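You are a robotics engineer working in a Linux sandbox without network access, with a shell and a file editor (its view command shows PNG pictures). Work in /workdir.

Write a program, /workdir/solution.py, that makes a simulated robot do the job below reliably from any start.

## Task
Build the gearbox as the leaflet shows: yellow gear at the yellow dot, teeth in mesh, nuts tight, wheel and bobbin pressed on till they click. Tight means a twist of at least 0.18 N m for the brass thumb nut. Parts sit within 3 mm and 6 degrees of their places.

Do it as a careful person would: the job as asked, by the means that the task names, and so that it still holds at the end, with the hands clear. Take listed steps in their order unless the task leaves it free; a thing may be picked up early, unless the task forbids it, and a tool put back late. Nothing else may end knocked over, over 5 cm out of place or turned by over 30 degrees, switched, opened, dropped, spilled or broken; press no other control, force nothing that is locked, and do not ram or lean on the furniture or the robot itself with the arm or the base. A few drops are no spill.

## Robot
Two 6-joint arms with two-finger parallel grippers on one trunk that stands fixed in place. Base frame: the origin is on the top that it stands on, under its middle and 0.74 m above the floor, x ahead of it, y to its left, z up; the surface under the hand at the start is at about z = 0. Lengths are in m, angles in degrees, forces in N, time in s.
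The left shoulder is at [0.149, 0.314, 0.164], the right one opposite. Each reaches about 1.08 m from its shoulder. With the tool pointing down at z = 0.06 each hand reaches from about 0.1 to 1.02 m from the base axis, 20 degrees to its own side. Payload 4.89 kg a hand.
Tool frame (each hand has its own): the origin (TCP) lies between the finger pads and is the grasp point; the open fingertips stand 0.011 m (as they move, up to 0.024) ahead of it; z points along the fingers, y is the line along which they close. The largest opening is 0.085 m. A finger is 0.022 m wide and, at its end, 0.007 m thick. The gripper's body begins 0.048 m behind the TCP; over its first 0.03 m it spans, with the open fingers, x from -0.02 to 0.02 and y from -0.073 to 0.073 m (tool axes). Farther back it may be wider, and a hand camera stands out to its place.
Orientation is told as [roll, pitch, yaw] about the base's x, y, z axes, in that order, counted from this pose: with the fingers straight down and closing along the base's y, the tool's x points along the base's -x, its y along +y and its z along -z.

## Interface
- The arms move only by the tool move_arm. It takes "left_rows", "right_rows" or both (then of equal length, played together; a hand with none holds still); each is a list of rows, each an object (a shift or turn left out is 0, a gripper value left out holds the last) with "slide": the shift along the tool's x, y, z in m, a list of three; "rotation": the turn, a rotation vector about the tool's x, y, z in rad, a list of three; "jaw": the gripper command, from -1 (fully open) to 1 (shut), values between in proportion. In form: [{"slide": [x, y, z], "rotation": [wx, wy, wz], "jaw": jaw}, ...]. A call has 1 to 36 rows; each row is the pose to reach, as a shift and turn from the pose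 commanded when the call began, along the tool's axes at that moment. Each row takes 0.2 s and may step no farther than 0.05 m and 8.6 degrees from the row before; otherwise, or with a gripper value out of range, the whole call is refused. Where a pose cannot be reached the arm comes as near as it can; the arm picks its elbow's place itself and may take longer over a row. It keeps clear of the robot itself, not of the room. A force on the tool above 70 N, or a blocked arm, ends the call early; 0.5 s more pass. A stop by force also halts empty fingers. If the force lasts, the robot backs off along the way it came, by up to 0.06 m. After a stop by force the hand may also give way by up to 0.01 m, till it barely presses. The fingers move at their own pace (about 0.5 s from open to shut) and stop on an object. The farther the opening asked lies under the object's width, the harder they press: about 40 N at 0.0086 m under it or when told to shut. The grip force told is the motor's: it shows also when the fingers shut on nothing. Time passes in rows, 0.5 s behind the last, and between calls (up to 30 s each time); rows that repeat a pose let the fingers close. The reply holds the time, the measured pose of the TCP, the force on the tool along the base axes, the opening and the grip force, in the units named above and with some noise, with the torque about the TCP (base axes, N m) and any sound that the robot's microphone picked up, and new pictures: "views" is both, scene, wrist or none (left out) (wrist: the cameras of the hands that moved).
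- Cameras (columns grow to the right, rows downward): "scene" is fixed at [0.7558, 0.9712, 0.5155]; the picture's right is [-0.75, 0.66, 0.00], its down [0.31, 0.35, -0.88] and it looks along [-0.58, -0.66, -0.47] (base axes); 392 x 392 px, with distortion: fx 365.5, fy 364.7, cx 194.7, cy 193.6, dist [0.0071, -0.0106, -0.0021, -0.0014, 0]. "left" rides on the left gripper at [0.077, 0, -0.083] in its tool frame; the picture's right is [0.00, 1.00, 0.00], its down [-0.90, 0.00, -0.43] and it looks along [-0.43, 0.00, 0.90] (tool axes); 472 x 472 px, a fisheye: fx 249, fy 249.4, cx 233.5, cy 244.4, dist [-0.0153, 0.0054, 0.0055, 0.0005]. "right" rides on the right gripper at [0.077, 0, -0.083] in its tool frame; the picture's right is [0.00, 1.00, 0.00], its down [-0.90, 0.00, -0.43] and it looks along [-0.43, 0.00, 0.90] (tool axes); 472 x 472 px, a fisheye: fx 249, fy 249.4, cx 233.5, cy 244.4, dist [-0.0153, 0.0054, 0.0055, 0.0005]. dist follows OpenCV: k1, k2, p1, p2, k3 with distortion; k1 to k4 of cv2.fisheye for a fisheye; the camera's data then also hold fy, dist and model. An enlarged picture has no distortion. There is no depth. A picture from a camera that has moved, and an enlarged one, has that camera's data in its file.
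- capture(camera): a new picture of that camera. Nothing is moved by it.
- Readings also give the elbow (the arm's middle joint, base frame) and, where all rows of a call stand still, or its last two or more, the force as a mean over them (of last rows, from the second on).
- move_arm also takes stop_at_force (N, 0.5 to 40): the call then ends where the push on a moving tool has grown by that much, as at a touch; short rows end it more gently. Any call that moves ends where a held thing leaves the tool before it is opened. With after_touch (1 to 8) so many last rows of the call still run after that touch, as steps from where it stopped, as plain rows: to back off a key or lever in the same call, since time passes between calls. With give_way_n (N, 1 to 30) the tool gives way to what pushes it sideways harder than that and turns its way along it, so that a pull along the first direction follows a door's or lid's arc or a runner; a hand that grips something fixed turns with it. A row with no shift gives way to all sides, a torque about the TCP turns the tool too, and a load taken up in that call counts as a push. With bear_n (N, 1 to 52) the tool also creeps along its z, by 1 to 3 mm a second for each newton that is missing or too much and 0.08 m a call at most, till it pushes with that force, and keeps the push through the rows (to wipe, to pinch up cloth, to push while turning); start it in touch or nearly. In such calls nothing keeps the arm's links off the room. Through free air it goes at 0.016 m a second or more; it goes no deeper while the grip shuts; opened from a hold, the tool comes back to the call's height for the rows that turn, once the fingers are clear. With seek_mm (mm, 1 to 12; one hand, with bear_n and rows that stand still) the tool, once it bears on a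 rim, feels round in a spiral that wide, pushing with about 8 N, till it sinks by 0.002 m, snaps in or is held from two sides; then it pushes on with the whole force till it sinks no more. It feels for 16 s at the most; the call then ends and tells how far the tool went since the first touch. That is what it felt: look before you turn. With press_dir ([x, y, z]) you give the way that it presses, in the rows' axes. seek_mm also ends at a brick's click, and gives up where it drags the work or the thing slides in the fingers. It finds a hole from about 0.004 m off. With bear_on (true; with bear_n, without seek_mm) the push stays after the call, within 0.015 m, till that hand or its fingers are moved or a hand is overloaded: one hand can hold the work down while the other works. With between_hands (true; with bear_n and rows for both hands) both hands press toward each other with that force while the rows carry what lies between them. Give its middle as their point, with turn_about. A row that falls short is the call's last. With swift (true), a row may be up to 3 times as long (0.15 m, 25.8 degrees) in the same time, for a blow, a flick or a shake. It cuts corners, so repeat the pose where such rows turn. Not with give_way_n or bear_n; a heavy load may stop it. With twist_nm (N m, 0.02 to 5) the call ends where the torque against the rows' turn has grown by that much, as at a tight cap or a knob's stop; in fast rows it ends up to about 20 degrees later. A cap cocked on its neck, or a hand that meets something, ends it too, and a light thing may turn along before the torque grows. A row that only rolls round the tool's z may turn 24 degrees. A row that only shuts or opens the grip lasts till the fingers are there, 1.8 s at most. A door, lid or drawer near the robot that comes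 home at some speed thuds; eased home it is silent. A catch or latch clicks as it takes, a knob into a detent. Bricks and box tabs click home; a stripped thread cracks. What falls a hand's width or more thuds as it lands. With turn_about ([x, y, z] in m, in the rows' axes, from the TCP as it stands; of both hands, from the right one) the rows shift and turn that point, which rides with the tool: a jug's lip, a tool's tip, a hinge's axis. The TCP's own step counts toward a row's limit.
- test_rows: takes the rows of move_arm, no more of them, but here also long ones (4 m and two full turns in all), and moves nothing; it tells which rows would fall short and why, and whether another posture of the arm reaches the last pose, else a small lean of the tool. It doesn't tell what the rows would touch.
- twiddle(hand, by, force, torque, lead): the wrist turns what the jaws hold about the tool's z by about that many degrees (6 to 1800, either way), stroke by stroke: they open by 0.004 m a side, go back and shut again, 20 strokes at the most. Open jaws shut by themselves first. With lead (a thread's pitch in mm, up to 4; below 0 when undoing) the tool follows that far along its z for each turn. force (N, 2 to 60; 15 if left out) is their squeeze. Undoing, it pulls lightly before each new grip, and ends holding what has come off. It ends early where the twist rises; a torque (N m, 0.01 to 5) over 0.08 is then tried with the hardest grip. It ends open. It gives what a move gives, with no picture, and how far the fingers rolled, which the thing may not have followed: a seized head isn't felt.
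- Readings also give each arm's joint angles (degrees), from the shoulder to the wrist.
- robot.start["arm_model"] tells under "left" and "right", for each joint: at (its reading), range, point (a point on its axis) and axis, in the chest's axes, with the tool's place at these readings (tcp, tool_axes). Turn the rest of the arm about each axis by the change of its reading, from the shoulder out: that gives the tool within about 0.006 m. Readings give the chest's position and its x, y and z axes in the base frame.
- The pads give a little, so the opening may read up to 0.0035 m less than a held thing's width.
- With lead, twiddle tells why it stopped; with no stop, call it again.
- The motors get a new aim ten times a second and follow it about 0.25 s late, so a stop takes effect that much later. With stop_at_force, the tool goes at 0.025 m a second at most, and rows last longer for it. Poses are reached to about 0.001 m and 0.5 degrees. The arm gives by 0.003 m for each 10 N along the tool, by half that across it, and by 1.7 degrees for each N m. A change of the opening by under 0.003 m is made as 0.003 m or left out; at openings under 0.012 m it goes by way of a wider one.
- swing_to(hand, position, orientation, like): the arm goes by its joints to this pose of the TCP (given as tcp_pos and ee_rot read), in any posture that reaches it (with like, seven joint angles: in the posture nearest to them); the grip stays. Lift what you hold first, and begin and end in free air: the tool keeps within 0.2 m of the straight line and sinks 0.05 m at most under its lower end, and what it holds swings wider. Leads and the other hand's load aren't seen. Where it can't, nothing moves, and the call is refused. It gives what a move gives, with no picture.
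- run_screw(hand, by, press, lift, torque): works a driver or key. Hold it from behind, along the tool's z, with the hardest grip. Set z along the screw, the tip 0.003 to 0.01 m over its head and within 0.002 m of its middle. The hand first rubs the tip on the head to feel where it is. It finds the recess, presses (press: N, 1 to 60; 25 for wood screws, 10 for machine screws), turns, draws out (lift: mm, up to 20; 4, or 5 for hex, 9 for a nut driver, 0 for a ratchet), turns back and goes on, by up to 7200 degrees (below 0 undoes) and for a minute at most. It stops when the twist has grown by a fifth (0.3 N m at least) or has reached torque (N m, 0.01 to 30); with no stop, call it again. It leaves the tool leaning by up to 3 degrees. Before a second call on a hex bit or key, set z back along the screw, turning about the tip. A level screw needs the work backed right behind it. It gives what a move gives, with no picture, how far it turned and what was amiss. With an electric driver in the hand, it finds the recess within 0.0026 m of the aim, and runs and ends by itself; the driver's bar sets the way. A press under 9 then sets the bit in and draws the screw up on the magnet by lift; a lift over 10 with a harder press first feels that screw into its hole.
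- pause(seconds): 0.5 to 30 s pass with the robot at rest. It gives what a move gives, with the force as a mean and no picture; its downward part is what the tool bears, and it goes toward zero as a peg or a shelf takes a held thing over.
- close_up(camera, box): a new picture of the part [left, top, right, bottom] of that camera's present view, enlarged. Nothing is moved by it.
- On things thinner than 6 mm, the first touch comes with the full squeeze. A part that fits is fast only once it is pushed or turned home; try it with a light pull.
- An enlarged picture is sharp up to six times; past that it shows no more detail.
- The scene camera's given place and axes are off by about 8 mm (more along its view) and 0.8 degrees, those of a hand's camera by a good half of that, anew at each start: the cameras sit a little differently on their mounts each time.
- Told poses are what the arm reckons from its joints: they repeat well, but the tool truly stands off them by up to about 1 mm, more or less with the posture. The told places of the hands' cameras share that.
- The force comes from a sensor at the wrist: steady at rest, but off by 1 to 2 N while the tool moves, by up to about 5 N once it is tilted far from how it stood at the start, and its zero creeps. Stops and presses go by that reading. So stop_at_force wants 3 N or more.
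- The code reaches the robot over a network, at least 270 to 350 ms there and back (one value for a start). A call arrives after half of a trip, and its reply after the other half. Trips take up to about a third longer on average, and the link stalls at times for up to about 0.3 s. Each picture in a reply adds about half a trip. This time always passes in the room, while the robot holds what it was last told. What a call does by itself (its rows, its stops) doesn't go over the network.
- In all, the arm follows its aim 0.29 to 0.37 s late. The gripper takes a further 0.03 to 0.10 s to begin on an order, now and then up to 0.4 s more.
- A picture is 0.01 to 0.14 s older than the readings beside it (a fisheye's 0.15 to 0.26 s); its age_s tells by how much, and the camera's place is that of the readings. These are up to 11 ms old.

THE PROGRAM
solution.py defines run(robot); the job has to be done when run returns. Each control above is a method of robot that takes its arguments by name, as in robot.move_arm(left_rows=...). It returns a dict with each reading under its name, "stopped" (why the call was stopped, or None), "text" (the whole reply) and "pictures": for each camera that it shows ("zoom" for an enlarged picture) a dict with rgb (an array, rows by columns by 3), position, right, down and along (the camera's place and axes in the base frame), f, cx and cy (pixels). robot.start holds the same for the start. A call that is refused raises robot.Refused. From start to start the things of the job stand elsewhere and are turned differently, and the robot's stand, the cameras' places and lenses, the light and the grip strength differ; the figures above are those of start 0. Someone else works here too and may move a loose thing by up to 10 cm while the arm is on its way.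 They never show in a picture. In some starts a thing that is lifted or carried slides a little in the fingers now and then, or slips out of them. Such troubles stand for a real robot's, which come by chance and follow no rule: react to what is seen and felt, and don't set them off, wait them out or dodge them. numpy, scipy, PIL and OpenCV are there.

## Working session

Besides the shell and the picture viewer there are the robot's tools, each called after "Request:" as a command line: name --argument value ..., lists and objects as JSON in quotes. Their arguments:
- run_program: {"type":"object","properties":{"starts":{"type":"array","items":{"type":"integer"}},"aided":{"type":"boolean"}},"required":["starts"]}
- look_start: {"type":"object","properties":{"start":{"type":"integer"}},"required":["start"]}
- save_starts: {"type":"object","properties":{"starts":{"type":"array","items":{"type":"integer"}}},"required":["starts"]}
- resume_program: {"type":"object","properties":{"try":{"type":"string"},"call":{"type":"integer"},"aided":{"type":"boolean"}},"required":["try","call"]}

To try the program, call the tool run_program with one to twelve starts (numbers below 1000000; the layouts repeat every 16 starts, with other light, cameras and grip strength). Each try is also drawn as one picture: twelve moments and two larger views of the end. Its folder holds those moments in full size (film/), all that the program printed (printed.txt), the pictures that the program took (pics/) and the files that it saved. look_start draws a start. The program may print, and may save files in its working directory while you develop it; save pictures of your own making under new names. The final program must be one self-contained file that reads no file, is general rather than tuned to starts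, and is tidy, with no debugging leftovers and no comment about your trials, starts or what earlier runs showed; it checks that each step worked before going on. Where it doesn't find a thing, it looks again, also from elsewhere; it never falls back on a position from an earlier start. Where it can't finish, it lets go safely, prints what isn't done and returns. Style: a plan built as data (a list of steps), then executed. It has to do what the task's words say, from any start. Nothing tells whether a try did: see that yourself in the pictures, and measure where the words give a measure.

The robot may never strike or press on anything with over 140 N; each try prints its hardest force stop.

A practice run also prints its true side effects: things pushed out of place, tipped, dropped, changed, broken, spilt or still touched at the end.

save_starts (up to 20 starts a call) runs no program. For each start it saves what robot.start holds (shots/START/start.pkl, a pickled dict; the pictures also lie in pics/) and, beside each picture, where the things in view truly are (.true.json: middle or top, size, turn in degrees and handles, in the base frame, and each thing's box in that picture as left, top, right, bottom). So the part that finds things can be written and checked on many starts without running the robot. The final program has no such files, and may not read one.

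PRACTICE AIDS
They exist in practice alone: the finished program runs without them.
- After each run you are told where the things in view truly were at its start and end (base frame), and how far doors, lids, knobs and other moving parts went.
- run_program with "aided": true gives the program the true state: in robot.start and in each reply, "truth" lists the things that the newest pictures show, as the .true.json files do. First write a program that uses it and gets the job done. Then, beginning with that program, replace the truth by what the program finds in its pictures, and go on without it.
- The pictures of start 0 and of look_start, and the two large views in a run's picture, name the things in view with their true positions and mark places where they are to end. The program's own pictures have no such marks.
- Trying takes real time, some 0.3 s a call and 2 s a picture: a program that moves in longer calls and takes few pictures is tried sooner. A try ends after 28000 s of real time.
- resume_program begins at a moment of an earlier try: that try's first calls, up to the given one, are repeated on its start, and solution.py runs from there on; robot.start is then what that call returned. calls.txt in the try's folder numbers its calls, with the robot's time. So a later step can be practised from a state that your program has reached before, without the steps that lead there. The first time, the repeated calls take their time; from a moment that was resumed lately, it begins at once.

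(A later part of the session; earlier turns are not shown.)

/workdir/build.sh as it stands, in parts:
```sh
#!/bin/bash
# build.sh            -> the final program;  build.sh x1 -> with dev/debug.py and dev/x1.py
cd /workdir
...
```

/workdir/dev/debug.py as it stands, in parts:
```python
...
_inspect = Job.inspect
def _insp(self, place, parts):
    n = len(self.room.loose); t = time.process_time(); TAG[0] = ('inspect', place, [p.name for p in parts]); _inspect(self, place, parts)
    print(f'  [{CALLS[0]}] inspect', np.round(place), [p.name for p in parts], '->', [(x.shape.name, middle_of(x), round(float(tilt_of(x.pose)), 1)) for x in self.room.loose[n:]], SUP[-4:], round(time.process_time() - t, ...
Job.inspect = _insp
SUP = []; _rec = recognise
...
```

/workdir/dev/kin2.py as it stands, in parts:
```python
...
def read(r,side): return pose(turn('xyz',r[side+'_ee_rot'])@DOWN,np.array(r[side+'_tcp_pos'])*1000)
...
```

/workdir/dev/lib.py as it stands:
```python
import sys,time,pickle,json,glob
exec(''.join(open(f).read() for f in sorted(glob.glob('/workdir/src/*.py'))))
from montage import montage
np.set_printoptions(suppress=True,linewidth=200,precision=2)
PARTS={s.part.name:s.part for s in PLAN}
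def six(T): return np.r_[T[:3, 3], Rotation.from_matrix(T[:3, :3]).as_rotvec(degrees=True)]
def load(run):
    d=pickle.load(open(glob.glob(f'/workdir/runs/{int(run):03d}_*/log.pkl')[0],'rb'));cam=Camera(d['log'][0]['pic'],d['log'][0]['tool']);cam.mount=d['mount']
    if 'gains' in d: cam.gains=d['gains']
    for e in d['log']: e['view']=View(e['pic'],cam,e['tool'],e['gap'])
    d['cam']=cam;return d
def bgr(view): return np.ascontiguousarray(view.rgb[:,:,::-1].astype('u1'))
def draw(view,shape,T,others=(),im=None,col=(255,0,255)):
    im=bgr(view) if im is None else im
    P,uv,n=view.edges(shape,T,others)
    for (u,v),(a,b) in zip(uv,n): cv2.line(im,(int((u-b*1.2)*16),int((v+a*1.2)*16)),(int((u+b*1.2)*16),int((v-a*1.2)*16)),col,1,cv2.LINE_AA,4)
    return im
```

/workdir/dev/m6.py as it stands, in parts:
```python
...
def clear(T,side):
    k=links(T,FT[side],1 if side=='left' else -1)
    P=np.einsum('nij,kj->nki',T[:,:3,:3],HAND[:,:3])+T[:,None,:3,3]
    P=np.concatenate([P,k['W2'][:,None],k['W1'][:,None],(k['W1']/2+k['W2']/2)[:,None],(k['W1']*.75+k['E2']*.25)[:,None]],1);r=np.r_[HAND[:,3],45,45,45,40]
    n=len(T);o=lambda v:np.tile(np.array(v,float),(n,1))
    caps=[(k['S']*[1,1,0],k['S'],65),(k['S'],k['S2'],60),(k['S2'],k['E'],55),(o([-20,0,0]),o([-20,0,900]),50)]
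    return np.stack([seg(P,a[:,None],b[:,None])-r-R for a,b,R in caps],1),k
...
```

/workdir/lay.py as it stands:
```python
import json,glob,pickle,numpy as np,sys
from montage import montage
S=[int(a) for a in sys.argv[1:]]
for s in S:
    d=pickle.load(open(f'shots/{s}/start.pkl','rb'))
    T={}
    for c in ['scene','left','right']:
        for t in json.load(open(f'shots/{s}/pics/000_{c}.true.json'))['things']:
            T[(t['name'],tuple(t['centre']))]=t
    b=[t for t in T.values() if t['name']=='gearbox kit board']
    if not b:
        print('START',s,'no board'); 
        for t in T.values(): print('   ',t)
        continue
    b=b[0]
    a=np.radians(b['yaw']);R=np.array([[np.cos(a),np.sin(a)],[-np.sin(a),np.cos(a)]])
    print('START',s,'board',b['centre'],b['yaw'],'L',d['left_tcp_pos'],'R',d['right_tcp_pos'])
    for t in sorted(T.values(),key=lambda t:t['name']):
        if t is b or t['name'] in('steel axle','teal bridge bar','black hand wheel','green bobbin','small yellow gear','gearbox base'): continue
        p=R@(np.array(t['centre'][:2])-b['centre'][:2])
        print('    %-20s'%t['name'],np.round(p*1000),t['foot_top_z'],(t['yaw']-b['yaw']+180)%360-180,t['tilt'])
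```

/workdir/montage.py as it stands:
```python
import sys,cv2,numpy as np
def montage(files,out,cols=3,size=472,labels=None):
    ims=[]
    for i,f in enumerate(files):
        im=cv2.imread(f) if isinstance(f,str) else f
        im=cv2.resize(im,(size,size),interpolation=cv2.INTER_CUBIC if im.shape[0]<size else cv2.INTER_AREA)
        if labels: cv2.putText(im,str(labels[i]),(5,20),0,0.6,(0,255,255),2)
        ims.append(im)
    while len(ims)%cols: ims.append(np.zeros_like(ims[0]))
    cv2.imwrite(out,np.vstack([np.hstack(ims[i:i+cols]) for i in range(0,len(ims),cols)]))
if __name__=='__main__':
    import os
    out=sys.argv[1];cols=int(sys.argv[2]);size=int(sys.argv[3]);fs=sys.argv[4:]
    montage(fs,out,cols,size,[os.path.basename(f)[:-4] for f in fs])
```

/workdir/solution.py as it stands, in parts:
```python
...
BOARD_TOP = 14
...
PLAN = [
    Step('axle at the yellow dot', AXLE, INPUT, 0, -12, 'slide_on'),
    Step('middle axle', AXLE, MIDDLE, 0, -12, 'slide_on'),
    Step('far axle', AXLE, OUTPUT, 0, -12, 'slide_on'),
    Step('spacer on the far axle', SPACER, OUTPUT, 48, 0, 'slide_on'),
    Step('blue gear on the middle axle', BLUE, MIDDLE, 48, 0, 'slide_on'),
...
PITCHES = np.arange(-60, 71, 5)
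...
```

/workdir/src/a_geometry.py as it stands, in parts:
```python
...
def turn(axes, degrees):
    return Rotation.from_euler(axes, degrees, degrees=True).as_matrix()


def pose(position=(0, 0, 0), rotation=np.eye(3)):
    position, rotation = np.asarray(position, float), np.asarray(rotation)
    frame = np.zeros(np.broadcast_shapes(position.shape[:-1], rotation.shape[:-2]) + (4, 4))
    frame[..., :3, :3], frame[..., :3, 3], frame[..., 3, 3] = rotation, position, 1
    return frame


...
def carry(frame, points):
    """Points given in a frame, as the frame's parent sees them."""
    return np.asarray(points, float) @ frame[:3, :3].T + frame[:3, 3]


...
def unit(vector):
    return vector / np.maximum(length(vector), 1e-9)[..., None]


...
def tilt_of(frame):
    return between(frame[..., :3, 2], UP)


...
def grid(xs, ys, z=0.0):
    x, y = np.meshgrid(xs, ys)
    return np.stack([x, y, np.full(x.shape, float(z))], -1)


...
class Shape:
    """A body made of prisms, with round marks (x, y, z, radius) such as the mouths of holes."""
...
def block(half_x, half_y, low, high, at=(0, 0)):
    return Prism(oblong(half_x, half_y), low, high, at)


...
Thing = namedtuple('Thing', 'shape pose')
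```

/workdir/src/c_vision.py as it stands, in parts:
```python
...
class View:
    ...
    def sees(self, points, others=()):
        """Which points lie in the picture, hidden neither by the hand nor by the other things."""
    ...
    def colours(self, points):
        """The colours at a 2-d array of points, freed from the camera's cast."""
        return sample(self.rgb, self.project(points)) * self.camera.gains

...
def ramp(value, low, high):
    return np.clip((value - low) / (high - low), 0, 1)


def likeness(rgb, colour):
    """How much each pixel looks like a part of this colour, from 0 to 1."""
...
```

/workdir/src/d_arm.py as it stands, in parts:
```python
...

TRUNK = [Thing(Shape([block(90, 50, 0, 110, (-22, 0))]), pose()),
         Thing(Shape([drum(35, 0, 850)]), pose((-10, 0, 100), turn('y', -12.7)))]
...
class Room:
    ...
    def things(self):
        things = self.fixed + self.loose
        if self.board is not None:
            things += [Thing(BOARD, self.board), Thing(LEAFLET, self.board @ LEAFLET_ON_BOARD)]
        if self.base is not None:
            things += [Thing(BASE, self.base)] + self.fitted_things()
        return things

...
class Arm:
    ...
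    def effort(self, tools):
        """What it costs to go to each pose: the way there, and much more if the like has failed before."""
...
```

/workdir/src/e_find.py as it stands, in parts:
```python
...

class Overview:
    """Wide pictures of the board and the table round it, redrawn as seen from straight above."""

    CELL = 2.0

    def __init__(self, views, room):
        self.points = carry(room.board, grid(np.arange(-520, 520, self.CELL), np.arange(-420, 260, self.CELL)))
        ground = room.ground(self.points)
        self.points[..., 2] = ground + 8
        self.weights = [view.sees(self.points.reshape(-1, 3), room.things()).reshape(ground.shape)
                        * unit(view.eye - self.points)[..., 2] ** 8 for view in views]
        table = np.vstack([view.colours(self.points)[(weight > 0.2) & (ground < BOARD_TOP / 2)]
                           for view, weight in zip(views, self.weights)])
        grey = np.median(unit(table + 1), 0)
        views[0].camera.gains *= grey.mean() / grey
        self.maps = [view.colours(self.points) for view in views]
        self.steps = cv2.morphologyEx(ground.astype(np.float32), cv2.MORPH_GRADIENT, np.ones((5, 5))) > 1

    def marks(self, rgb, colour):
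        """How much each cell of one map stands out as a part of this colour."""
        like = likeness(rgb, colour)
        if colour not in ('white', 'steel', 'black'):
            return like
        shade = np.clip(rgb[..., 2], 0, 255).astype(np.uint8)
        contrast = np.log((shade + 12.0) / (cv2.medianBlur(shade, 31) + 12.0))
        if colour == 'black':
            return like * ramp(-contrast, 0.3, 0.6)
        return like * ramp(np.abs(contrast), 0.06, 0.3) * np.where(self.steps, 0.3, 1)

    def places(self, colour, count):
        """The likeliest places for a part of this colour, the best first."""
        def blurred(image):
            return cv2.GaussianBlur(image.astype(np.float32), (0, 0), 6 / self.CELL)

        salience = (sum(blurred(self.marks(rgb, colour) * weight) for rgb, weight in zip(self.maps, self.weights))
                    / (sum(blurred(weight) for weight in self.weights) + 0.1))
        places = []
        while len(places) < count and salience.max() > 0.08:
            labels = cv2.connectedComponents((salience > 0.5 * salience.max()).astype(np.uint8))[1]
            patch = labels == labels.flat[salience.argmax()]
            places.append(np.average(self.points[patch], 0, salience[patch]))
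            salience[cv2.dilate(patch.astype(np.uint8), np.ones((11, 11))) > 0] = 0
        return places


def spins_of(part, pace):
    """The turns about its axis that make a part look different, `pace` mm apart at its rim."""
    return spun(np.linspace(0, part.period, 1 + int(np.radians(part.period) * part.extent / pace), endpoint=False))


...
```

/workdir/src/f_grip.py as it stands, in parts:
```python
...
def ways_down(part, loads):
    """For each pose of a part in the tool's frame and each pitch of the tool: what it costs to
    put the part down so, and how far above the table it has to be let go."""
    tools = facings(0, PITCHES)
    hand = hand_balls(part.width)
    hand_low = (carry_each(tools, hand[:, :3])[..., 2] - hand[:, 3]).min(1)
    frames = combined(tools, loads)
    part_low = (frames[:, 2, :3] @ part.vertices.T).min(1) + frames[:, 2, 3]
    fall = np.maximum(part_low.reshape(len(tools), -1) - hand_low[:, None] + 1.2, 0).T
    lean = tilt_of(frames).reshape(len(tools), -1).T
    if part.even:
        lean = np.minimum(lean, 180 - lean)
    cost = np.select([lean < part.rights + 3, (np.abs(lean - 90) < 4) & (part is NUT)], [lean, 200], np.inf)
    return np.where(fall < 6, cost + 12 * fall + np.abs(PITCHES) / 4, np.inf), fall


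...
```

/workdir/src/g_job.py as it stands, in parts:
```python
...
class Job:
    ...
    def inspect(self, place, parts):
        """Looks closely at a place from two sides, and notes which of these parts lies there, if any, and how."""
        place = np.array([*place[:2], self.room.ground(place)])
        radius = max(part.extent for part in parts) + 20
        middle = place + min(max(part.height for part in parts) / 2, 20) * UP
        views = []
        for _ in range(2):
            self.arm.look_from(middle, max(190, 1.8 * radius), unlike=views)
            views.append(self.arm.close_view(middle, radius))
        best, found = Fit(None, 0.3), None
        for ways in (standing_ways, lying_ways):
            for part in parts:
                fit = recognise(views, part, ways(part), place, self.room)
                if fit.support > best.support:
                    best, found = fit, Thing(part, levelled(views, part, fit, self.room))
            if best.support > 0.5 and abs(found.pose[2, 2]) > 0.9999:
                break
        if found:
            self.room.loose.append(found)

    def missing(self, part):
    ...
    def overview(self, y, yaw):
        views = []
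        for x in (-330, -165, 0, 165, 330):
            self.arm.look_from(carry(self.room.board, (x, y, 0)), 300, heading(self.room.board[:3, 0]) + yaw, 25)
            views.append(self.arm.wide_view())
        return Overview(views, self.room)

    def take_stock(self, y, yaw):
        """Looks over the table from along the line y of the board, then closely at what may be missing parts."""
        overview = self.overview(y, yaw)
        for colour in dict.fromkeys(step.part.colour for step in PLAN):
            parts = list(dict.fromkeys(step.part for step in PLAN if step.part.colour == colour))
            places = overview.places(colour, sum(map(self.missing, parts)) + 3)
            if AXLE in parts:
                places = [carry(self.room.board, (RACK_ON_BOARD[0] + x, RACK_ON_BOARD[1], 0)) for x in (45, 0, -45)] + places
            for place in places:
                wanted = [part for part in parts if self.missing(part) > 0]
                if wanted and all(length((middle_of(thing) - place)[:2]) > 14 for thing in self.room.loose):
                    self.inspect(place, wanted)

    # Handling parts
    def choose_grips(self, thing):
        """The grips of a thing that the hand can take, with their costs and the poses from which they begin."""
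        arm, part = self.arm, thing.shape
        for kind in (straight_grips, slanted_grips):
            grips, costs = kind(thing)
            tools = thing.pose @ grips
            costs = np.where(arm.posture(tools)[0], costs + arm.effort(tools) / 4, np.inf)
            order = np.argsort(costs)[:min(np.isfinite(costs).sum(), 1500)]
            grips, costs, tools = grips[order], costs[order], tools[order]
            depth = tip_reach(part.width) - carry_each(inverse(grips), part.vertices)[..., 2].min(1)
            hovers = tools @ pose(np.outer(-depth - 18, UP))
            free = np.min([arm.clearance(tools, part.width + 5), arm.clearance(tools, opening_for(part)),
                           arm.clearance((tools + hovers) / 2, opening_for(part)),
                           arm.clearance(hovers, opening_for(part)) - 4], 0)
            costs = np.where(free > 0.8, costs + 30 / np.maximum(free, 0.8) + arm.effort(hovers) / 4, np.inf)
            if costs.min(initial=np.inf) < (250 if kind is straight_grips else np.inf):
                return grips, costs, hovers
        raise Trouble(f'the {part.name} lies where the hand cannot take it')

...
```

```bash
cd /workdir && python3 - <<'E'
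import re
p='src/e_find.py';s=open(p).read()
a=s.index('class Overview');b=s.index('def spins_of')
s=s[:a]+'''class Overview:
    """Wide pictures of the board and the table round it, redrawn as seen from straight above."""

    CELL = 2.0

    def __init__(self, views, room):
        self.views = views
        self.points = carry(room.board, grid(np.arange(-520, 520, self.CELL), np.arange(-420, 260, self.CELL)))
        ground = room.ground(self.points)
        self.points[..., 2] = ground + 8
        self.weights = [unit(view.eye - self.points)[..., 2] ** 8 for view in views]
        self.leave_out(room.things())
        table = np.vstack([view.colours(self.points)[(weight > 0.2) & (ground < BOARD_TOP / 2)]
                           for view, weight in zip(views, self.weights)])
        grey = np.median(unit(table + 1), 0)
        views[0].camera.gains *= grey.mean() / grey
        self.maps = [view.colours(self.points) for view in views]
        steps = cv2.morphologyEx(ground.astype(np.float32), cv2.MORPH_GRADIENT, np.ones((5, 5))) > 1
        self.cluttered = steps | (ground > BOARD_TOP + 5)

    def leave_out(self, things):
        """Takes from each map what these things hide in it, with a margin."""
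        for view, weight in zip(self.views, self.weights):
            seen = view.sees(self.points.reshape(-1, 3), things).reshape(weight.shape)
            weight *= cv2.erode(seen.astype(np.uint8), np.ones((7, 7)))

    def marks(self, rgb, colour):
        """How much each cell of one map stands out as a part of this colour."""
        like = likeness(rgb, colour)
        if colour not in ('white', 'steel', 'black'):
            return np.maximum(like - cv2.medianBlur((255 * like).astype(np.uint8), 75) / 255, 0)
        shade = np.clip(rgb[..., 2], 0, 255).astype(np.uint8)
        contrast = np.log((shade + 12.0) / (cv2.medianBlur(shade, 31) + 12.0))
        bright, dark = ramp(contrast, 0.04, 0.2), ramp(-contrast, 0.1, 0.6)
        marks = {'white': bright + 0.4 * dark, 'steel': bright + dark, 'black': dark}[colour]
        return like * marks * np.where(self.cluttered, 0.3, 1)

    def places(self, colour, count):
        """The likeliest places for a part of this colour, the best first."""
        def blurred(image):
            return cv2.GaussianBlur(image.astype(np.float32), (0, 0), 6 / self.CELL)

        salience = (sum(blurred(self.marks(rgb, colour) * weight) for rgb, weight in zip(self.maps, self.weights))
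                    / (sum(blurred(weight) for weight in self.weights) + 0.2))
        places = []
        while len(places) < count and salience.max() > 0.05:
            labels = cv2.connectedComponents((salience > 0.5 * salience.max()).astype(np.uint8))[1]
            patch = labels == labels.flat[salience.argmax()]
            places.append(np.average(self.points[patch], 0, salience[patch]))
            salience[cv2.dilate(patch.astype(np.uint8), np.ones((11, 11))) > 0] = 0
        return places


'''+s[b:]
open(p,'w').write(s)
p='src/g_job.py';s=open(p).read()
s=s.replace('''        for colour in dict.fromkeys(step.part.colour for step in PLAN):
''','''        for colour in ('teal', 'red', 'blue', 'green', 'yellow', 'steel', 'black', 'white'):
''').replace('''                    self.inspect(place, wanted)
''','''                    overview.leave_out(self.inspect(place, wanted))
''').replace('''        if found:
            self.room.loose.append(found)
''','''        found = [found] if found else []
        self.room.loose += found
        return found
''').replace("costs + arm.effort(tools) / 4, np.inf)\n            order","costs + arm.effort(tools) / 4 + (180 - tilt_of(tools)) ** 2 / 60, np.inf)\n            order")
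open(p,'w').write(s)
p='src/f_grip.py';s=open(p).read()
s=s.replace("np.abs(PITCHES) / 4","PITCHES ** 2 / 60")
open(p,'w').write(s)
p='src/d_arm.py';s=open(p).read()
s=s.replace("block(90, 50, 0, 110, (-22, 0))","block(100, 56, 0, 110, (-15, 0))")
open(p,'w').write(s)
p='dev/debug.py';s=open(p).read()
s=s.replace("; _inspect(self, place, parts)\n","; r = _inspect(self, place, parts)\n").replace("; SUP.clear()\n","; SUP.clear(); return r\n")
open(p,'w').write(s)
E
./build.sh x3; cat > dev/t9.py <<'E'
exec(open('dev/t8.py').read().split("t=time.time();o=")[0])
t=time.time();o=Overview(V,room);print(time.time()-t)
P={s.part.name:s.part for s in PLAN}
import json
T=json.load(open('shots/8/pics/000_scene.true.json'))['things']
L=[Thing(P[t['name']],pose([t['centre'][0]*1000,t['centre'][1]*1000,t['foot_top_z'][0]*1000],turn('z',t['yaw']))) for t in T if t['name'] in P and t['name']!='white spacer']
for c in ('teal', 'red', 'blue', 'green', 'yellow', 'steel', 'black', 'white'):
    print(c,[tuple(np.round(p[:2]).astype(int).tolist()) for p in o.places(c,6)],round(time.time()-t,1))
    o.leave_out([x for x in L if x.shape.colour==c])
bl=lambda i:cv2.GaussianBlur(i.astype('f4'),(0,0),3)
W=sum(o.weights)+1e-3
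avg=sum(m*w[...,None] for m,w in zip(o.maps,o.weights))/W[...,None]
ims=[np.clip(avg,0,255)[::-1,:,::-1].astype('u1')]
for c in('white',):
    s=sum(bl(o.marks(r,c)*w) for r,w in zip(o.maps,o.weights))/(sum(bl(w) for w in o.weights)+.2)
    ims.append(cv2.cvtColor(np.clip(s*500,0,255).astype('u1')[::-1],cv2.COLOR_GRAY2BGR))
cv2.imwrite('pics/a.png',np.hstack(ims))
E
rm -f pics/a.png; python3 dev/t9.py; python3 dev/t8.py | tail -10
```

```text
1386 solution.py
2.407691478729248
teal [(346, -206), (363, -185)] 2.4
red [(467, -455), (441, -424)] 3.3
blue [(462, -352), (488, -324)] 4.2
green [(544, -397)] 5.2
yellow [(167, -137), (398, -500), (111, -215), (149, -108), (196, -247)] 6.2
steel [(105, -79), (289, -477), (90, -135), (229, -53), (407, -339), (430, -524)] 7.4
black [(105, -79), (291, -474), (457, -539), (263, -279), (231, -247), (295, -310)] 8.5
white [(90, -135), (288, -478), (407, -339), (430, -524), (-47, -416), (137, -186)] 9.3
white spacer 1067 885 163 slant 10 tool 10 [-6.    0.   21.15] down 10 2.0 0.0 23 1.2
brass thumb nut 1500 1176 164 slant 10 tool 10 [-3.43  0.   19.25] down 10 2.0 0.0 15 1.9
brass thumb nut 288 239 497 slant 135 tool 45 [-4.23 -0.   20.52] down -45 248.0 1.2 15 0.8
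white spacer 468 428 225 slant 70 tool 20 [ 3.    0.   21.15] down -45 59.0 0.0 19 0.4
brass thumb nut 1070 985 238 slant 55 tool 35 [ 5.05  0.   20.22] down -45 44.0 0.0 11 0.9
steel axle 764 615 291 slant 85 tool 5 [16.94 -0.   24.1 ] down -60 inf 0.0 9 0.6
white spacer 294 171 197 slant 25 tool 25 [-6.   -0.   21.15] down 20 12.0 0.0 24 0.8
small yellow gear 553 522 216 slant 65 tool 35 [12.06  0.   25.38] down -60 65.0 0.0 8 0.7
large red gear 403 386 241 slant 70 tool 52 [10.44  0.   23.14] down -55 65.0 0.0 9 0.7
the blue double gear lies where the hand cannot take it
```

View /workdir/pics/a.png

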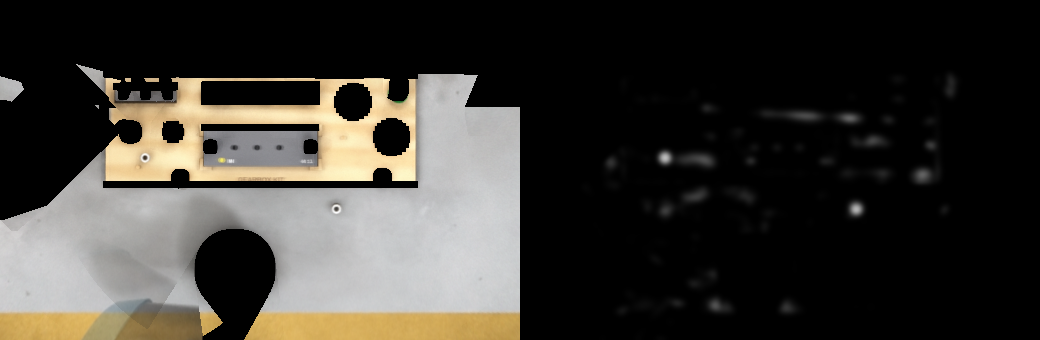

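Request:
run_program --starts '[8]'

```text
start 8: the program ran to its end; ended at 325 s after 155 calls; force stops 0; side effects: none; picture: runs/012_start8/film.png
truly, at the start (base frame, m): steel axle middle [0.148, -0.014, 0.048], turned -45.0 degrees; steel axle middle [0.18, -0.046, 0.048], turned -45.0 degrees; steel axle middle [0.212, -0.078, 0.048], turned -45.0 degrees; small yellow gear middle [0.166, -0.138, 0.044], turned -45.0 degrees; blue double gear middle [0.463, -0.35, 0.027], turned -45.0 degrees; white spacer middle [0.289, -0.476, 0.006], turned -92.0 degrees; white spacer middle [0.091, -0.134, 0.02], turned 96.0 degrees; large red gear middle [0.468, -0.454, 0.038], turned -45.0 degrees; teal bridge bar middle [0.343, -0.209, 0.03], turned -45.0 degrees; brass thumb nut middle [0.111, -0.214, 0.022], turned 131.0 degrees; brass thumb nut middle [0.398, -0.498, 0.022], turned 27.0 degrees; black hand wheel middle [0.106, -0.078, 0.023], turned -45.0 degrees; green bobbin middle [0.541, -0.399, 0.029], turned -45.0 degrees; gearbox leaflet middle [0.431, -0.064, 0.133], turned -46.0 degrees
truly, at the end (base frame, m): steel axle middle [0.263, -0.277, 0.048], turned -90.0 degrees; steel axle middle [0.231, -0.246, 0.048], turned -105.0 degrees; small yellow gear middle [0.231, -0.245, 0.06], turned -81.0 degrees; blue double gear middle [0.263, -0.277, 0.043], turned -45.0 degrees; white spacer middle [0.289, -0.476, 0.006], turned -92.0 degrees; large red gear middle [0.295, -0.309, 0.066], turned -27.0 degrees; teal bridge bar middle [0.343, -0.209, 0.03], turned -45.0 degrees; brass thumb nut middle [0.111, -0.214, 0.022], turned 131.0 degrees; brass thumb nut middle [0.398, -0.498, 0.022], turned 27.0 degrees;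 black hand wheel middle [0.106, -0.078, 0.023], turned -45.0 degrees; green bobbin middle [0.541, -0.399, 0.029], turned -45.0 degrees; gearbox base middle [0.269, -0.283, 0.052], turned -45.0 degrees; gearbox kit board middle [0.294, -0.258, 0.015], turned -45.0 degrees; gearbox leaflet middle [0.439, -0.058, 0.133], turned -49.0 degrees
.12 -0.44 21.01] gap 17.6
  [118] in hand: shift [-0.22  0.68  0.21] axis [ 0.58 -0.17  0.  ]
  [119] hover foot [ 0.13  0.02 51.29] tilt [-0.08  0.23] F [-0.07  0.35  0.2 ] gap 17.6 stop 
  [120] felt foot [ 0.27  0.21 -0.01] tilt [-0.08  0.13] F [-0.14  0.28  1.8 ] gap 17.6 stop stopped in row 15 (right hand): the force on the tool change
blue gear on the middle axle
  [127] picked blue double gear slant 0 tool tilt 0 middle [ 0.42  0.56 22.21] gap 33.6
  [129] in hand: shift [-0.53 -0.45 -0.26] axis [0.89 0.   0.01]
  [130] hover foot [ 0.89 -0.3  50.56] tilt [-0.19  0.  ] F [-0.43 -0.99  0.3 ] gap 33.6 stop 
  [131] felt foot [0.61 0.33 0.26] tilt [-0.19 -0.1 ] F [-0.42  0.28  1.7 ] gap 33.6 stop stopped in row 15 (right hand): the force on the tool change
red gear in mesh on the far axle
  [138] picked large red gear slant 0 tool tilt 0 middle [-0.31 -1.1  24.71] gap 18.0
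  [140] in hand: shift [-0.12  1.16 -0.19] axis [0.29 0.1  0.  ]
  [141] hover foot [ 0.04  0.38 50.99] tilt [0.41 0.1 ] F [0.   0.28 0.  ] gap 18.0 stop 
  [142] felt foot [ 0.18  0.47 12.19] tilt [ 0.41 -0.  ] F [-0.07  0.5   0.7 ] gap 18.0 stop stopped in row 12 (right hand): the force on the tool change
yellow gear in mesh at the yellow dot
  [149] picked small yellow gear slant 0 tool tilt 0 middle [-0.8  -0.03 29.31] gap 17.2
  [151] in hand: shift [-0.12  0.   -0.22] axis [ 0.4   0.23 -0.  ]
  [152] hover foot [-0.23 -0.27 50.92] tilt [-0.2  -0.07] F [-0.85  0.14  0.  ] gap 17.2 stop 
  [153] felt foot [0.06 0.44 0.02] tilt [-0.2  -0.07] F [-0.28  0.14  0.3 ] gap 17.2 stop stopped in row 15 (right hand): the force on the tool change
spacer on the blue gear
Traceback (most recent call last):
  File "solution.py", line 1361, in run
    job.fetch(step.part)
    ~~~~~~~~~^^^^^^^^^^^
  File "solution.py", line 1267, in fetch
    self.pick(min(stock, key=lambda thing: length(middle_of(thing) - self.arm.tool[:3, 3])))
    ~~~~~~~~~^^^^^^^^^^^^^^^^^^^^^^^^^^^^^^^^^^^^^^^^^^^^^^^^^^^^^^^^^^^^^^^^^^^^^^^^^^^^^^^
  File "solution.py", line 1345, in _pk
    TAG[0] = 'pick'; _pick(self, thing); L = self.arm.load.pose
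                     ~~~~~^^^^^^^^^^^^^
  File "solution.py", line 1205, in pick
    grips, costs, hovers = self.choose_grips(thing)
                           ~~~~~~~~~~~~~~~~~^^^^^^^
  File "solution.py", line 1201, in choose_grips
    raise Trouble(f'the {part.name} lies where the hand cannot take it')
<run_path>.Trouble: the white spacer lies where the hand cannot take it
```

```bash
cd /workdir && cut -c1-260 runs/012_start8/printed.txt | head -60; grep -h "leaflet" runs/01[01]_start8/*.txt | head -3
```

```text
base [ 268.79 -282.8    29.79    0.      0.    -44.94] mount [ 81.37  -1.47 -86.09 -20.15 -19.91  87.94] 39.529674768447876
  [29] inspect [ 345. -209.   22.] ['teal bridge bar'] -> [('teal bridge bar', array([ 343.06, -208.29,   29.79]), 0.0)] [0.73] 5.5
  [33] inspect [ 468. -454.   22.] ['large red gear'] -> [('large red gear', array([ 468.61, -453.64,   37.29]), 0.0)] [0.66] 1.1
  [37] inspect [ 463. -351.   22.] ['blue double gear'] -> [('blue double gear', array([ 463.45, -349.64,   26.79]), 0.0)] [0.66] 1.4
  [41] inspect [ 542. -397.   22.] ['green bobbin'] -> [('green bobbin', array([ 541.48, -399.1 ,   28.79]), 0.0)] [0.8] 0.5
  [45] inspect [ 166. -138.   22.] ['small yellow gear', 'brass thumb nut'] -> [('small yellow gear', array([ 166.21, -137.52,   43.29]), 0.0)] [0.71, 0.24] 1.5
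  [49] inspect [ 112. -214.   22.] ['brass thumb nut'] -> [('brass thumb nut', array([ 111.27, -214.07,   21.79]), 0.0)] [0.8] 0.6
  [53] inspect [ 398. -499.   22.] ['brass thumb nut'] -> [('brass thumb nut', array([ 398.38, -498.81,   21.79]), 0.0)] [0.67] 0.6
  [58] inspect [212. -78.  -0.] ['steel axle'] -> [('steel axle', array([212.34, -77.61,  47.79]), 0.0)] [0.63] 0.5
  [62] inspect [180. -46.  -0.] ['steel axle'] -> [('steel axle', array([180.27, -45.59,  47.79]), 0.0)] [0.67] 0.4
  [66] inspect [148. -14.  -0.] ['steel axle'] -> [('steel axle', array([148.77, -14.06,  47.79]), 0.0)] [0.66] 0.5
  [70] inspect [105. -79.  22.] ['black hand wheel'] -> [('black hand wheel', array([106.13, -77.7 ,  22.79]), 0.0)] [0.77] 0.5
  [74] inspect [233.  18.   8.] ['white spacer'] -> [('white spacer', array([238.29,  21.14,   8.14]), 45.4)] [0.19, 0.42] 1.8
  [78] inspect [  90. -137.   22.] ['white spacer'] -> [('white spacer', array([  90.73, -134.13,   19.79]), 0.0)] [0.87] 0.5
axle at the yellow dot
  [83] picked steel axle slant 0 tool tilt 0 middle [-0.04 -0.1  32.01] gap 10.0
  [85] in hand: shift [-0.53  0.19  0.11] axis [0.25 0.7  0.  ]
  [86] hover foot [0.17 0.17 2.9 ] tilt [-0.25  0.1 ] F [-0.64 -0.49 -0.4 ] gap 10.0 stop 
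  [87] felt foot [  0.1    0.24 -12.3 ] tilt [-0.25  0.1 ] F [-0.35 -0.07  1.2 ] gap 10.0 stop stopped in row 6 (right hand): the force on the tool changed
middle axle
  [94] picked steel axle slant 0 tool tilt 0 middle [-0.54  0.   32.31] gap 10.0
  [96] in hand: shift [-0.09  0.04  0.11] axis [0.33 0.74 0.01]
  [97] hover foot [ 0.29 -0.42  3.19] tilt [-0.03  0.24] F [0.14 0.42 0.4 ] gap 10.0 stop 
  [98] felt foot [  0.83  -0.14 -12.21] tilt [-0.13  0.24] F [-0.5  -0.07  1.  ] gap 10.0 stop stopped in row 6 (right hand): the force on the tool changed
far axle
  [105] picked steel axle slant 0 tool tilt 0 middle [ 0.33 -0.54 33.41] gap 10.0
  [107] in hand: shift [-0.67  0.71  0.01] axis [0.02 0.   0.  ]
  [108] hover foot [0.15 0.47 2.89] tilt [-0.12 -0.2 ] F [-0.85  0.14 -0.1 ] gap 10.0 stop 
  [109] felt foot [  0.36   0.68 -12.31] tilt [-0.12 -0.2 ] F [-0.78 -0.49  1.2 ] gap 10.0 stop stopped in row 6 (right hand): the force on the tool changed
spacer on the far axle
  [116] picked white spacer slant 0 tool tilt 0 middle [ 0.12 -0.44 21.01] gap 17.6
  [118] in hand: shift [-0.22  0.68  0.21] axis [ 0.58 -0.17  0.  ]
  [119] hover foot [ 0.13  0.02 51.29] tilt [-0.08  0.23] F [-0.07  0.35  0.2 ] gap 17.6 stop 
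  [120] felt foot [ 0.27  0.21 -0.01] tilt [-0.08  0.13] F [-0.14  0.28  1.8 ] gap 17.6 stop stopped in row 15 (right hand): the force on the tool change
blue gear on the middle axle
  [127] picked blue double gear slant 0 tool tilt 0 middle [ 0.42  0.56 22.21] gap 33.6
  [129] in hand: shift [-0.53 -0.45 -0.26] axis [0.89 0.   0.01]
  [130] hover foot [ 0.89 -0.3  50.56] tilt [-0.19  0.  ] F [-0.43 -0.99  0.3 ] gap 33.6 stop 
  [131] felt foot [0.61 0.33 0.26] tilt [-0.19 -0.1 ] F [-0.42  0.28  1.7 ] gap 33.6 stop stopped in row 15 (right hand): the force on the tool change
red gear in mesh on the far axle
  [138] picked large red gear slant 0 tool tilt 0 middle [-0.31 -1.1  24.71] gap 18.0
  [140] in hand: shift [-0.12  1.16 -0.19] axis [0.29 0.1  0.  ]
  [141] hover foot [ 0.04  0.38 50.99] tilt [0.41 0.1 ] F [0.   0.28 0.  ] gap 18.0 stop 
  [142] felt foot [ 0.18  0.47 12.19] tilt [ 0.41 -0.  ] F [-0.07  0.5   0.7 ] gap 18.0 stop stopped in row 12 (right hand): the force on the tool change
yellow gear in mesh at the yellow dot
  [149] picked small yellow gear slant 0 tool tilt 0 middle [-0.8  -0.03 29.31] gap 17.2
  [151] in hand: shift [-0.12  0.   -0.22] axis [ 0.4   0.23 -0.  ]
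  [152] hover foot [-0.23 -0.27 50.92] tilt [-0.2  -0.07] F [-0.85  0.14  0.  ] gap 17.2 stop 
  [153] felt foot [0.06 0.44 0.02] tilt [-0.2  -0.07] F [-0.28  0.14  0.3 ] gap 17.2 stop stopped in row 15 (right hand): the force on the tool change
spacer on the blue gear
Traceback (most recent call last):
  File "solution.py", line 1361, in run
    job.fetch(step.part)
    ~~~~~~~~~^^^^^^^^^^^
  File "solution.py", line 1267, in fetch
    self.pick(min(stock, key=lambda thing: length(middle_of(thing) - self.arm.tool[:3, 3])))
    ~~~~~~~~~^^^^^^^^^^^^^^^^^^^^^^^^^^^^^^^^^^^^^^^^^^^^^^^^^^^^^^^^^^^^^^^^^^^^^^^^^^^^^^^
  File "solution.py", line 1345, in _pk
    TAG[0] = 'pick'; _pick(self, thing); L = self.arm.load.pose
                     ~~~~~^^^^^^^^^^^^^
```

View /workdir/runs/012_start8/film.png

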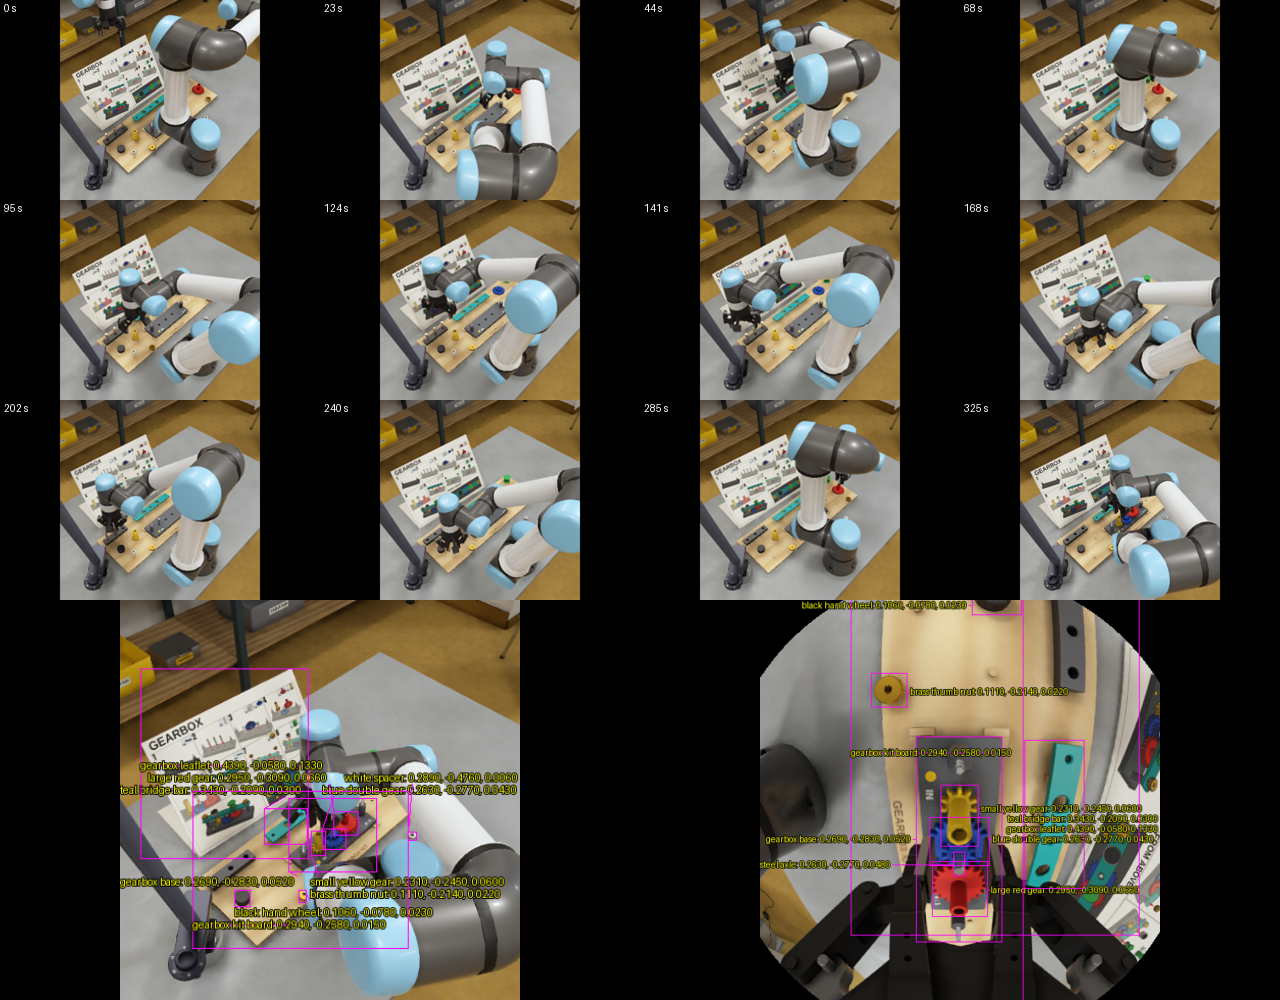

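```bash
cd /workdir && ls runs/012_start8/film; cat > dev/t10.py <<'E'
exec(open('dev/lib.py').read())
import os
fs=sorted(f for f in glob.glob('runs/012_start8/film/*') if f.endswith(('png','jpg')))
ims=[cv2.imread(f) for f in fs];print([ (os.path.basename(f),i.shape) for f,i in zip(fs,ims)][:3])
a=cv2.cvtColor(ims[0],cv2.COLOR_BGR2GRAY)
h=a.shape[0]/392
t=a[int(85*h):int(150*h),int(25*h):int(100*h)]
for f,i in zip(fs,ims):
    if i.shape!=ims[0].shape: continue
    r=cv2.matchTemplate(cv2.cvtColor(i,cv2.COLOR_BGR2GRAY),t,cv2.TM_CCOEFF_NORMED);print(os.path.basename(f),cv2.minMaxLoc(r)[1::2])
E
python3 dev/t10.py; sed -n 1,60p runs/012_start8/calls.txt | cut -c1-70 | paste - - - 
```

```text
00_0s.png
01_23s.png
02_44s.png
03_68s.png
04_95s.png
05_124s.png
06_141s.png
07_168s.png
08_202s.png
09_240s.png
10_285s.png
11_325s.png
[('00_0s.png', (400, 640, 3)), ('01_23s.png', (400, 640, 3)), ('02_44s.png', (400, 640, 3))]
00_0s.png (1.0, (0, 0))
01_23s.png (1.0, (0, 0))
02_44s.png (1.0, (0, 0))
03_68s.png (1.0, (0, 0))
04_95s.png (1.0, (0, 0))
05_124s.png (1.0, (0, 0))
06_141s.png (1.0, (0, 0))
07_168s.png (1.0, (0, 0))
08_202s.png (1.0, (0, 0))
09_240s.png (1.0, (0, 0))
10_285s.png (1.0, (0, 0))
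11_325s.png (1.0, (0, 0))
1 9.1 s move_arm	2 13.1 s move_arm	3 13.3 s close_up
4 15.9 s move_arm	5 16.1 s close_up	6 18.7 s move_arm
7 19.0 s close_up	8 23.3 s move_arm	9 23.6 s close_up
10 27.8 s move_arm	11 28.1 s close_up	12 30.6 s move_arm
13 30.9 s close_up	14 33.4 s move_arm	15 33.7 s close_up
16 38.2 s move_arm	17 38.5 s capture	18 40.9 s move_arm
19 41.2 s capture	20 43.5 s move_arm	21 43.8 s capture
22 46.2 s move_arm	23 46.5 s capture	24 48.8 s move_arm
25 49.1 s capture	26 54.2 s move_arm	27 54.5 s close_up
28 57.6 s move_arm	29 57.9 s close_up	30 68.0 s move_arm
31 68.3 s close_up	32 71.3 s move_arm	33 71.6 s close_up
34 76.2 s move_arm	35 76.5 s close_up	36 79.9 s move_arm
37 80.2 s close_up	38 84.5 s move_arm	39 84.8 s close_up
40 87.8 s move_arm	41 88.1 s close_up	42 94.6 s move_arm
43 94.9 s close_up	44 97.9 s move_arm	45 98.2 s close_up
46 102.8 s move_arm	47 103.1 s close_up	48 106.9 s move_arm
49 107.2 s close_up	50 113.5 s move_arm	51 113.7 s close_up
52 116.9 s move_arm	53 117.2 s close_up	54 123.7 s move_arm
55 125.0 s move_arm	56 125.3 s close_up	57 128.5 s move_arm
58 128.8 s close_up	59 133.3 s move_arm	60 133.7 s close_up
```

```bash
cd /workdir && cat > dev/t10.py <<'E'
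exec(open('dev/lib.py').read())
import os
fs=sorted(f for f in glob.glob(f'runs/{sys.argv[1]}*/film/*') if f.endswith(('png','jpg')))
ims=[cv2.imread(f) for f in fs]
a=cv2.cvtColor(ims[0],cv2.COLOR_BGR2GRAY)
t=a[140:175,150:230]
for f,i in zip(fs,ims):
    r=cv2.matchTemplate(cv2.cvtColor(i,cv2.COLOR_BGR2GRAY),t,cv2.TM_CCOEFF_NORMED);print(os.path.basename(f),cv2.minMaxLoc(r)[1::2])
E
python3 dev/t10.py 012
```

```text
00_0s.png (0.9999980330467224, (150, 140))
01_23s.png (0.967223584651947, (150, 140))
02_44s.png (0.9267933964729309, (150, 140))
03_68s.png (0.967086911201477, (150, 140))
04_95s.png (0.9673009514808655, (150, 140))
05_124s.png (0.5569751262664795, (150, 140))
06_141s.png (0.48979651927948, (153, 63))
07_168s.png (0.9305122494697571, (147, 136))
08_202s.png (0.7734024524688721, (147, 136))
09_240s.png (0.9299322962760925, (147, 136))
10_285s.png (0.9298805594444275, (147, 136))
11_325s.png (0.9393265843391418, (147, 136))
```

```bash
cd /workdir && python3 lay.py 0 1 2 3 4 5 6 7 8 10 11 12 13 14 15 | grep -i "leaflet\|START" | cut -c1-100 | paste - - | awk '{$1=$1};1' | sed 's/L \[.*gearbox leaflet//' ; python3 lay.py 0 1 2 3 4 5 6 7 8 10 11 12 13 14 15 | grep -v "leaflet" | cut -c1-70 | awk '{$1=$1};1' | tr '\n' ';' | sed 's/START/\nSTART/g; s/brass thumb //g; s/white //g; s/ double gear//g; s/large //g; s/ gear//g; s/board \[[^]]*\] -[0-9.]* L \[[^;]*;//g'
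```

```text
START 0 board [0.308, 0.272, 0.015] -135.0  [-39. 252.] [0.0, 0.265] -4.0 0
START 1 board [0.308, 0.272, 0.015] -135.0  [ 40. 261.] [0.0, 0.265] 1.0 0
START 2 board [0.293, -0.258, 0.015] -45.0  [-13. 263.] [0.0, 0.265] 4.0 0
START 3 board [0.293, -0.258, 0.015] -45.0  [ 72. 270.] [0.0, 0.265] 2.0 0
START 4 board [0.293, -0.258, 0.015] -45.0  [ 17. 257.] [0.0, 0.265] -1.0 0
START 5 board [0.293, -0.258, 0.015] -45.0  [-63. 267.] [0.0, 0.265] -2.0 0
START 6 board [0.293, -0.258, 0.015] -45.0  [-23. 246.] [0.0, 0.265] 2.0 0
START 7 board [0.294, -0.258, 0.015] -45.0  [-112. 254.] [0.0, 0.265] 9.0 0
START 8 no board {'name': 'gearbox leaflet', 'centre': [0.431, -0.064, 0.133], 'size': [0.42, 0.193, 0.265], 'yaw
START 10 board [0.293, -0.258, 0.015] -45.0  [120. 272.] [0.0, 0.265] -10.0 0
START 11 board [0.293, -0.258, 0.015] -45.0  [ -8. 272.] [0.0, 0.265] 3.0 0
START 12 board [0.293, -0.258, 0.015] -45.0  [ 21. 268.] [0.0, 0.265] 2.0 0
START 13 board [0.308, 0.272, 0.015] -135.0  [-53. 258.] [0.0, 0.265] 1.0 0
START 14 board [0.293, -0.258, 0.015] -45.0  [-62. 272.] [0.0, 0.265] 0.0 0
START 15 board [0.294, -0.258, 0.015] -45.0  [ 20. 263.] [0.0, 0.265] 1.0 0

START 0 blue [185. 54.] [0.014, 0.04] 0.0 0;nut [-165. -104.] [0.014, 0.03] 73.0 0;nut [205. -83.] [0.014, 0.03] -32.0 0;red [307. 10.] [0.014, 0.061] -90.0 0;spacer [165. -16.] [0.014, 0.026] 0.0 0;spacer [-309. -132.] [0.0, 0.012] 163.0 0;
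START 1 blue [208. 99.] [0.014, 0.04] -5.0 0;nut [-214. -156.] [0.0, 0.016] 7.0 180;nut [ 162. -100.] [0.014, 0.03] 123.0 0;red [303. -12.] [0.014, 0.061] 171.0 0;spacer [ 167. -151.] [0.0, 0.012] 160.0 0;spacer [-311. -122.] [0.0, 0.012] 171.0 0;
START 2 blue [176. 91.] [0.014, 0.04] 27.0 0;nut [-190. -120.] [-0.006, 0.03] -120.0 60;nut [155. -56.] [0.014, 0.03] -5.0 0;red [329. -39.] [-0.003, 0.066] 103.0 19;spacer [ 153. -118.] [0.0, 0.012] 114.0 0;spacer [-267. -107.] [0.014, 0.026] -126.0 0;
START 3 blue [185. 55.] [0.014, 0.04] 0.0 0;nut [-165. -87.] [0.014, 0.03] 127.0 0;nut [ 158. -120.] [-0.006, 0.03] -62.0 62;red [243. -55.] [0.014, 0.061] -63.0 0;spacer [ 151. -157.] [0.0, 0.012] 97.0 0;spacer [-231. -94.] [0.014, 0.026] -103.0 0;
START 4 blue [185. 91.] [0.014, 0.04] -105.0 0;nut [-231. -132.] [-0.004, 0.029] 7.0 90;nut [182. -95.] [0.014, 0.03] 65.0 0;red [262. -15.] [0.014, 0.061] 0.0 0;spacer [ 164. -158.] [0.0, 0.012] -92.0 0;spacer [-262. -127.] [-0.004, 0.021] -175.0 90;
START 5 blue [185. 55.] [0.014, 0.04] 0.0 0;nut [-183. -90.] [0.014, 0.03] 10.0 0;nut [201. -68.] [0.014, 0.03] 118.0 0;red [262. -15.] [0.014, 0.061] 0.0 0;spacer [ 194. -153.] [0.0, 0.012] 109.0 0;spacer [-235. -119.] [0.0, 0.012] -32.0 0;
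START 6 blue [185. 55.] [0.014, 0.04] 0.0 0;nut [-168. -95.] [0.014, 0.03] 58.0 0;nut [216. -93.] [0.014, 0.03] 151.0 0;red [262. -15.] [0.014, 0.061] 0.0 0;spacer [ 209. -156.] [0.0, 0.012] -142.0 0;spacer [-231. -97.] [0.014, 0.026] 44.0 0;
START 7 blue [185. 54.] [0.014, 0.04] 0.0 0;nut [-207. -110.] [0.014, 0.03] 115.0 0;nut [ 245. -121.] [-0.006, 0.03] -118.0 63;red [257. -50.] [0.014, 0.061] -100.0 0;spacer [173. -50.] [0.014, 0.026] 36.0 0;spacer [-267. -89.] [0.014, 0.026] -112.0 0;
START 8 no board;{'name': 'steel axle', 'centre': [0.148, -0.014, 0.048], 'size': [;{'name': 'steel axle', 'centre': [0.18, -0.046, 0.048], 'size': [0;{'name': 'steel axle', 'centre': [0.212, -0.078, 0.048], 'size': [;{'name': 'small yellow', 'centre': [0.166, -0.138, 0.044], 's;{'name': 'blue', 'centre': [0.463, -0.35, 0.027], 'siz;{'name': 'spacer', 'centre': [0.289, -0.476, 0.006], 'size':;{'name': 'spacer', 'centre': [0.091, -0.134, 0.02], 'size':;{'name': 'red', 'centre': [0.468, -0.454, 0.038], 'size;{'name': 'teal bridge bar', 'centre': [0.343, -0.209, 0.03], 'size;{'name': 'nut', 'centre': [0.111, -0.214, 0.022], 'siz;{'name': 'nut', 'centre': [0.398, -0.498, 0.022], 'siz;{'name': 'black hand wheel', 'centre': [0.106, -0.078, 0.023], 'si;{'name': 'green bobbin', 'centre': [0.541, -0.399, 0.029], 'size':;
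START 10 blue [185. 55.] [0.014, 0.04] 0.0 0;nut [-186. -158.] [0.0, 0.016] 178.0 180;nut [197. -90.] [0.014, 0.03] 20.0 0;red [337. -23.] [-0.002, 0.062] 6.0 15;spacer [165. -14.] [0.014, 0.026] 0.0 0;spacer [-238. -93.] [0.014, 0.026] 173.0 0;
START 11 blue [185. 55.] [0.014, 0.04] 0.0 0;nut [-212. -71.] [0.014, 0.03] 9.0 0;nut [ 152. -107.] [0.014, 0.03] -55.0 0;red [340. -19.] [-0.001, 0.061] 2.0 14;spacer [ 157. -163.] [0.0, 0.012] 150.0 0;spacer [-276. -103.] [0.014, 0.026] -30.0 0;
START 12 blue [185. 55.] [0.014, 0.04] 0.0 0;nut [-198. -74.] [0.014, 0.03] 71.0 0;nut [203. -78.] [0.014, 0.03] -121.0 0;red [339. -30.] [-0.004, 0.063] 68.0 15;spacer [ 235. -129.] [0.0, 0.012] 83.0 0;spacer [-260. -73.] [0.014, 0.026] 0.0 0;
START 13 blue [169. 100.] [0.014, 0.04] 16.0 0;nut [-187. -82.] [0.014, 0.03] 27.0 0;nut [ 233. -148.] [0.0, 0.016] 174.0 180;red [262. -16.] [0.014, 0.061] 0.0 0;spacer [ 165. -129.] [-0.003, 0.02] -1.0 90;spacer [-310. -147.] [0.0, 0.012] 129.0 180;
START 14 blue [185. 55.] [0.014, 0.04] 0.0 0;nut [-167. -82.] [0.014, 0.03] 167.0 0;nut [ 173. -156.] [0.0, 0.016] -157.0 180;red [333. -36.] [-0.002, 0.063] 93.0 17;spacer [ 235. -134.] [0.0, 0.012] 36.0 0;
START 15 blue [185. 54.] [0.014, 0.04] 0.0 0;nut [-222. -123.] [-0.006, 0.027] -110.0 44;nut [206. -77.] [0.014, 0.03] 35.0 0;red [308. -2.] [0.014, 0.061] -141.0 0;spacer [ 185. -165.] [0.0, 0.012] 58.0 0;spacer [-259. -74.] [0.014, 0.026] 27.0 0;
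```

```bash
cd /workdir && cat > dev/t11.py <<'E'
exec(open('dev/lib.py').read())
d=load(12)
T=pose((431,-64,0),turn('z',-46))
box=Shape([block(210,96.5,0,265)])
V=[e['view'] for e in d['log'] if e['tag']=='overview']
ims=[draw(v,box,T) for v in V[:5]]
st=pickle.load(open('shots/8/start.pkl','rb'))
ims.append(np.ascontiguousarray(st['pictures']['left']['rgb'][:,:,::-1]))
montage(ims,'pics/a.png',3,472)
E
rm -f pics/a.png; python3 dev/t11.py
```

```text
(no output)
```

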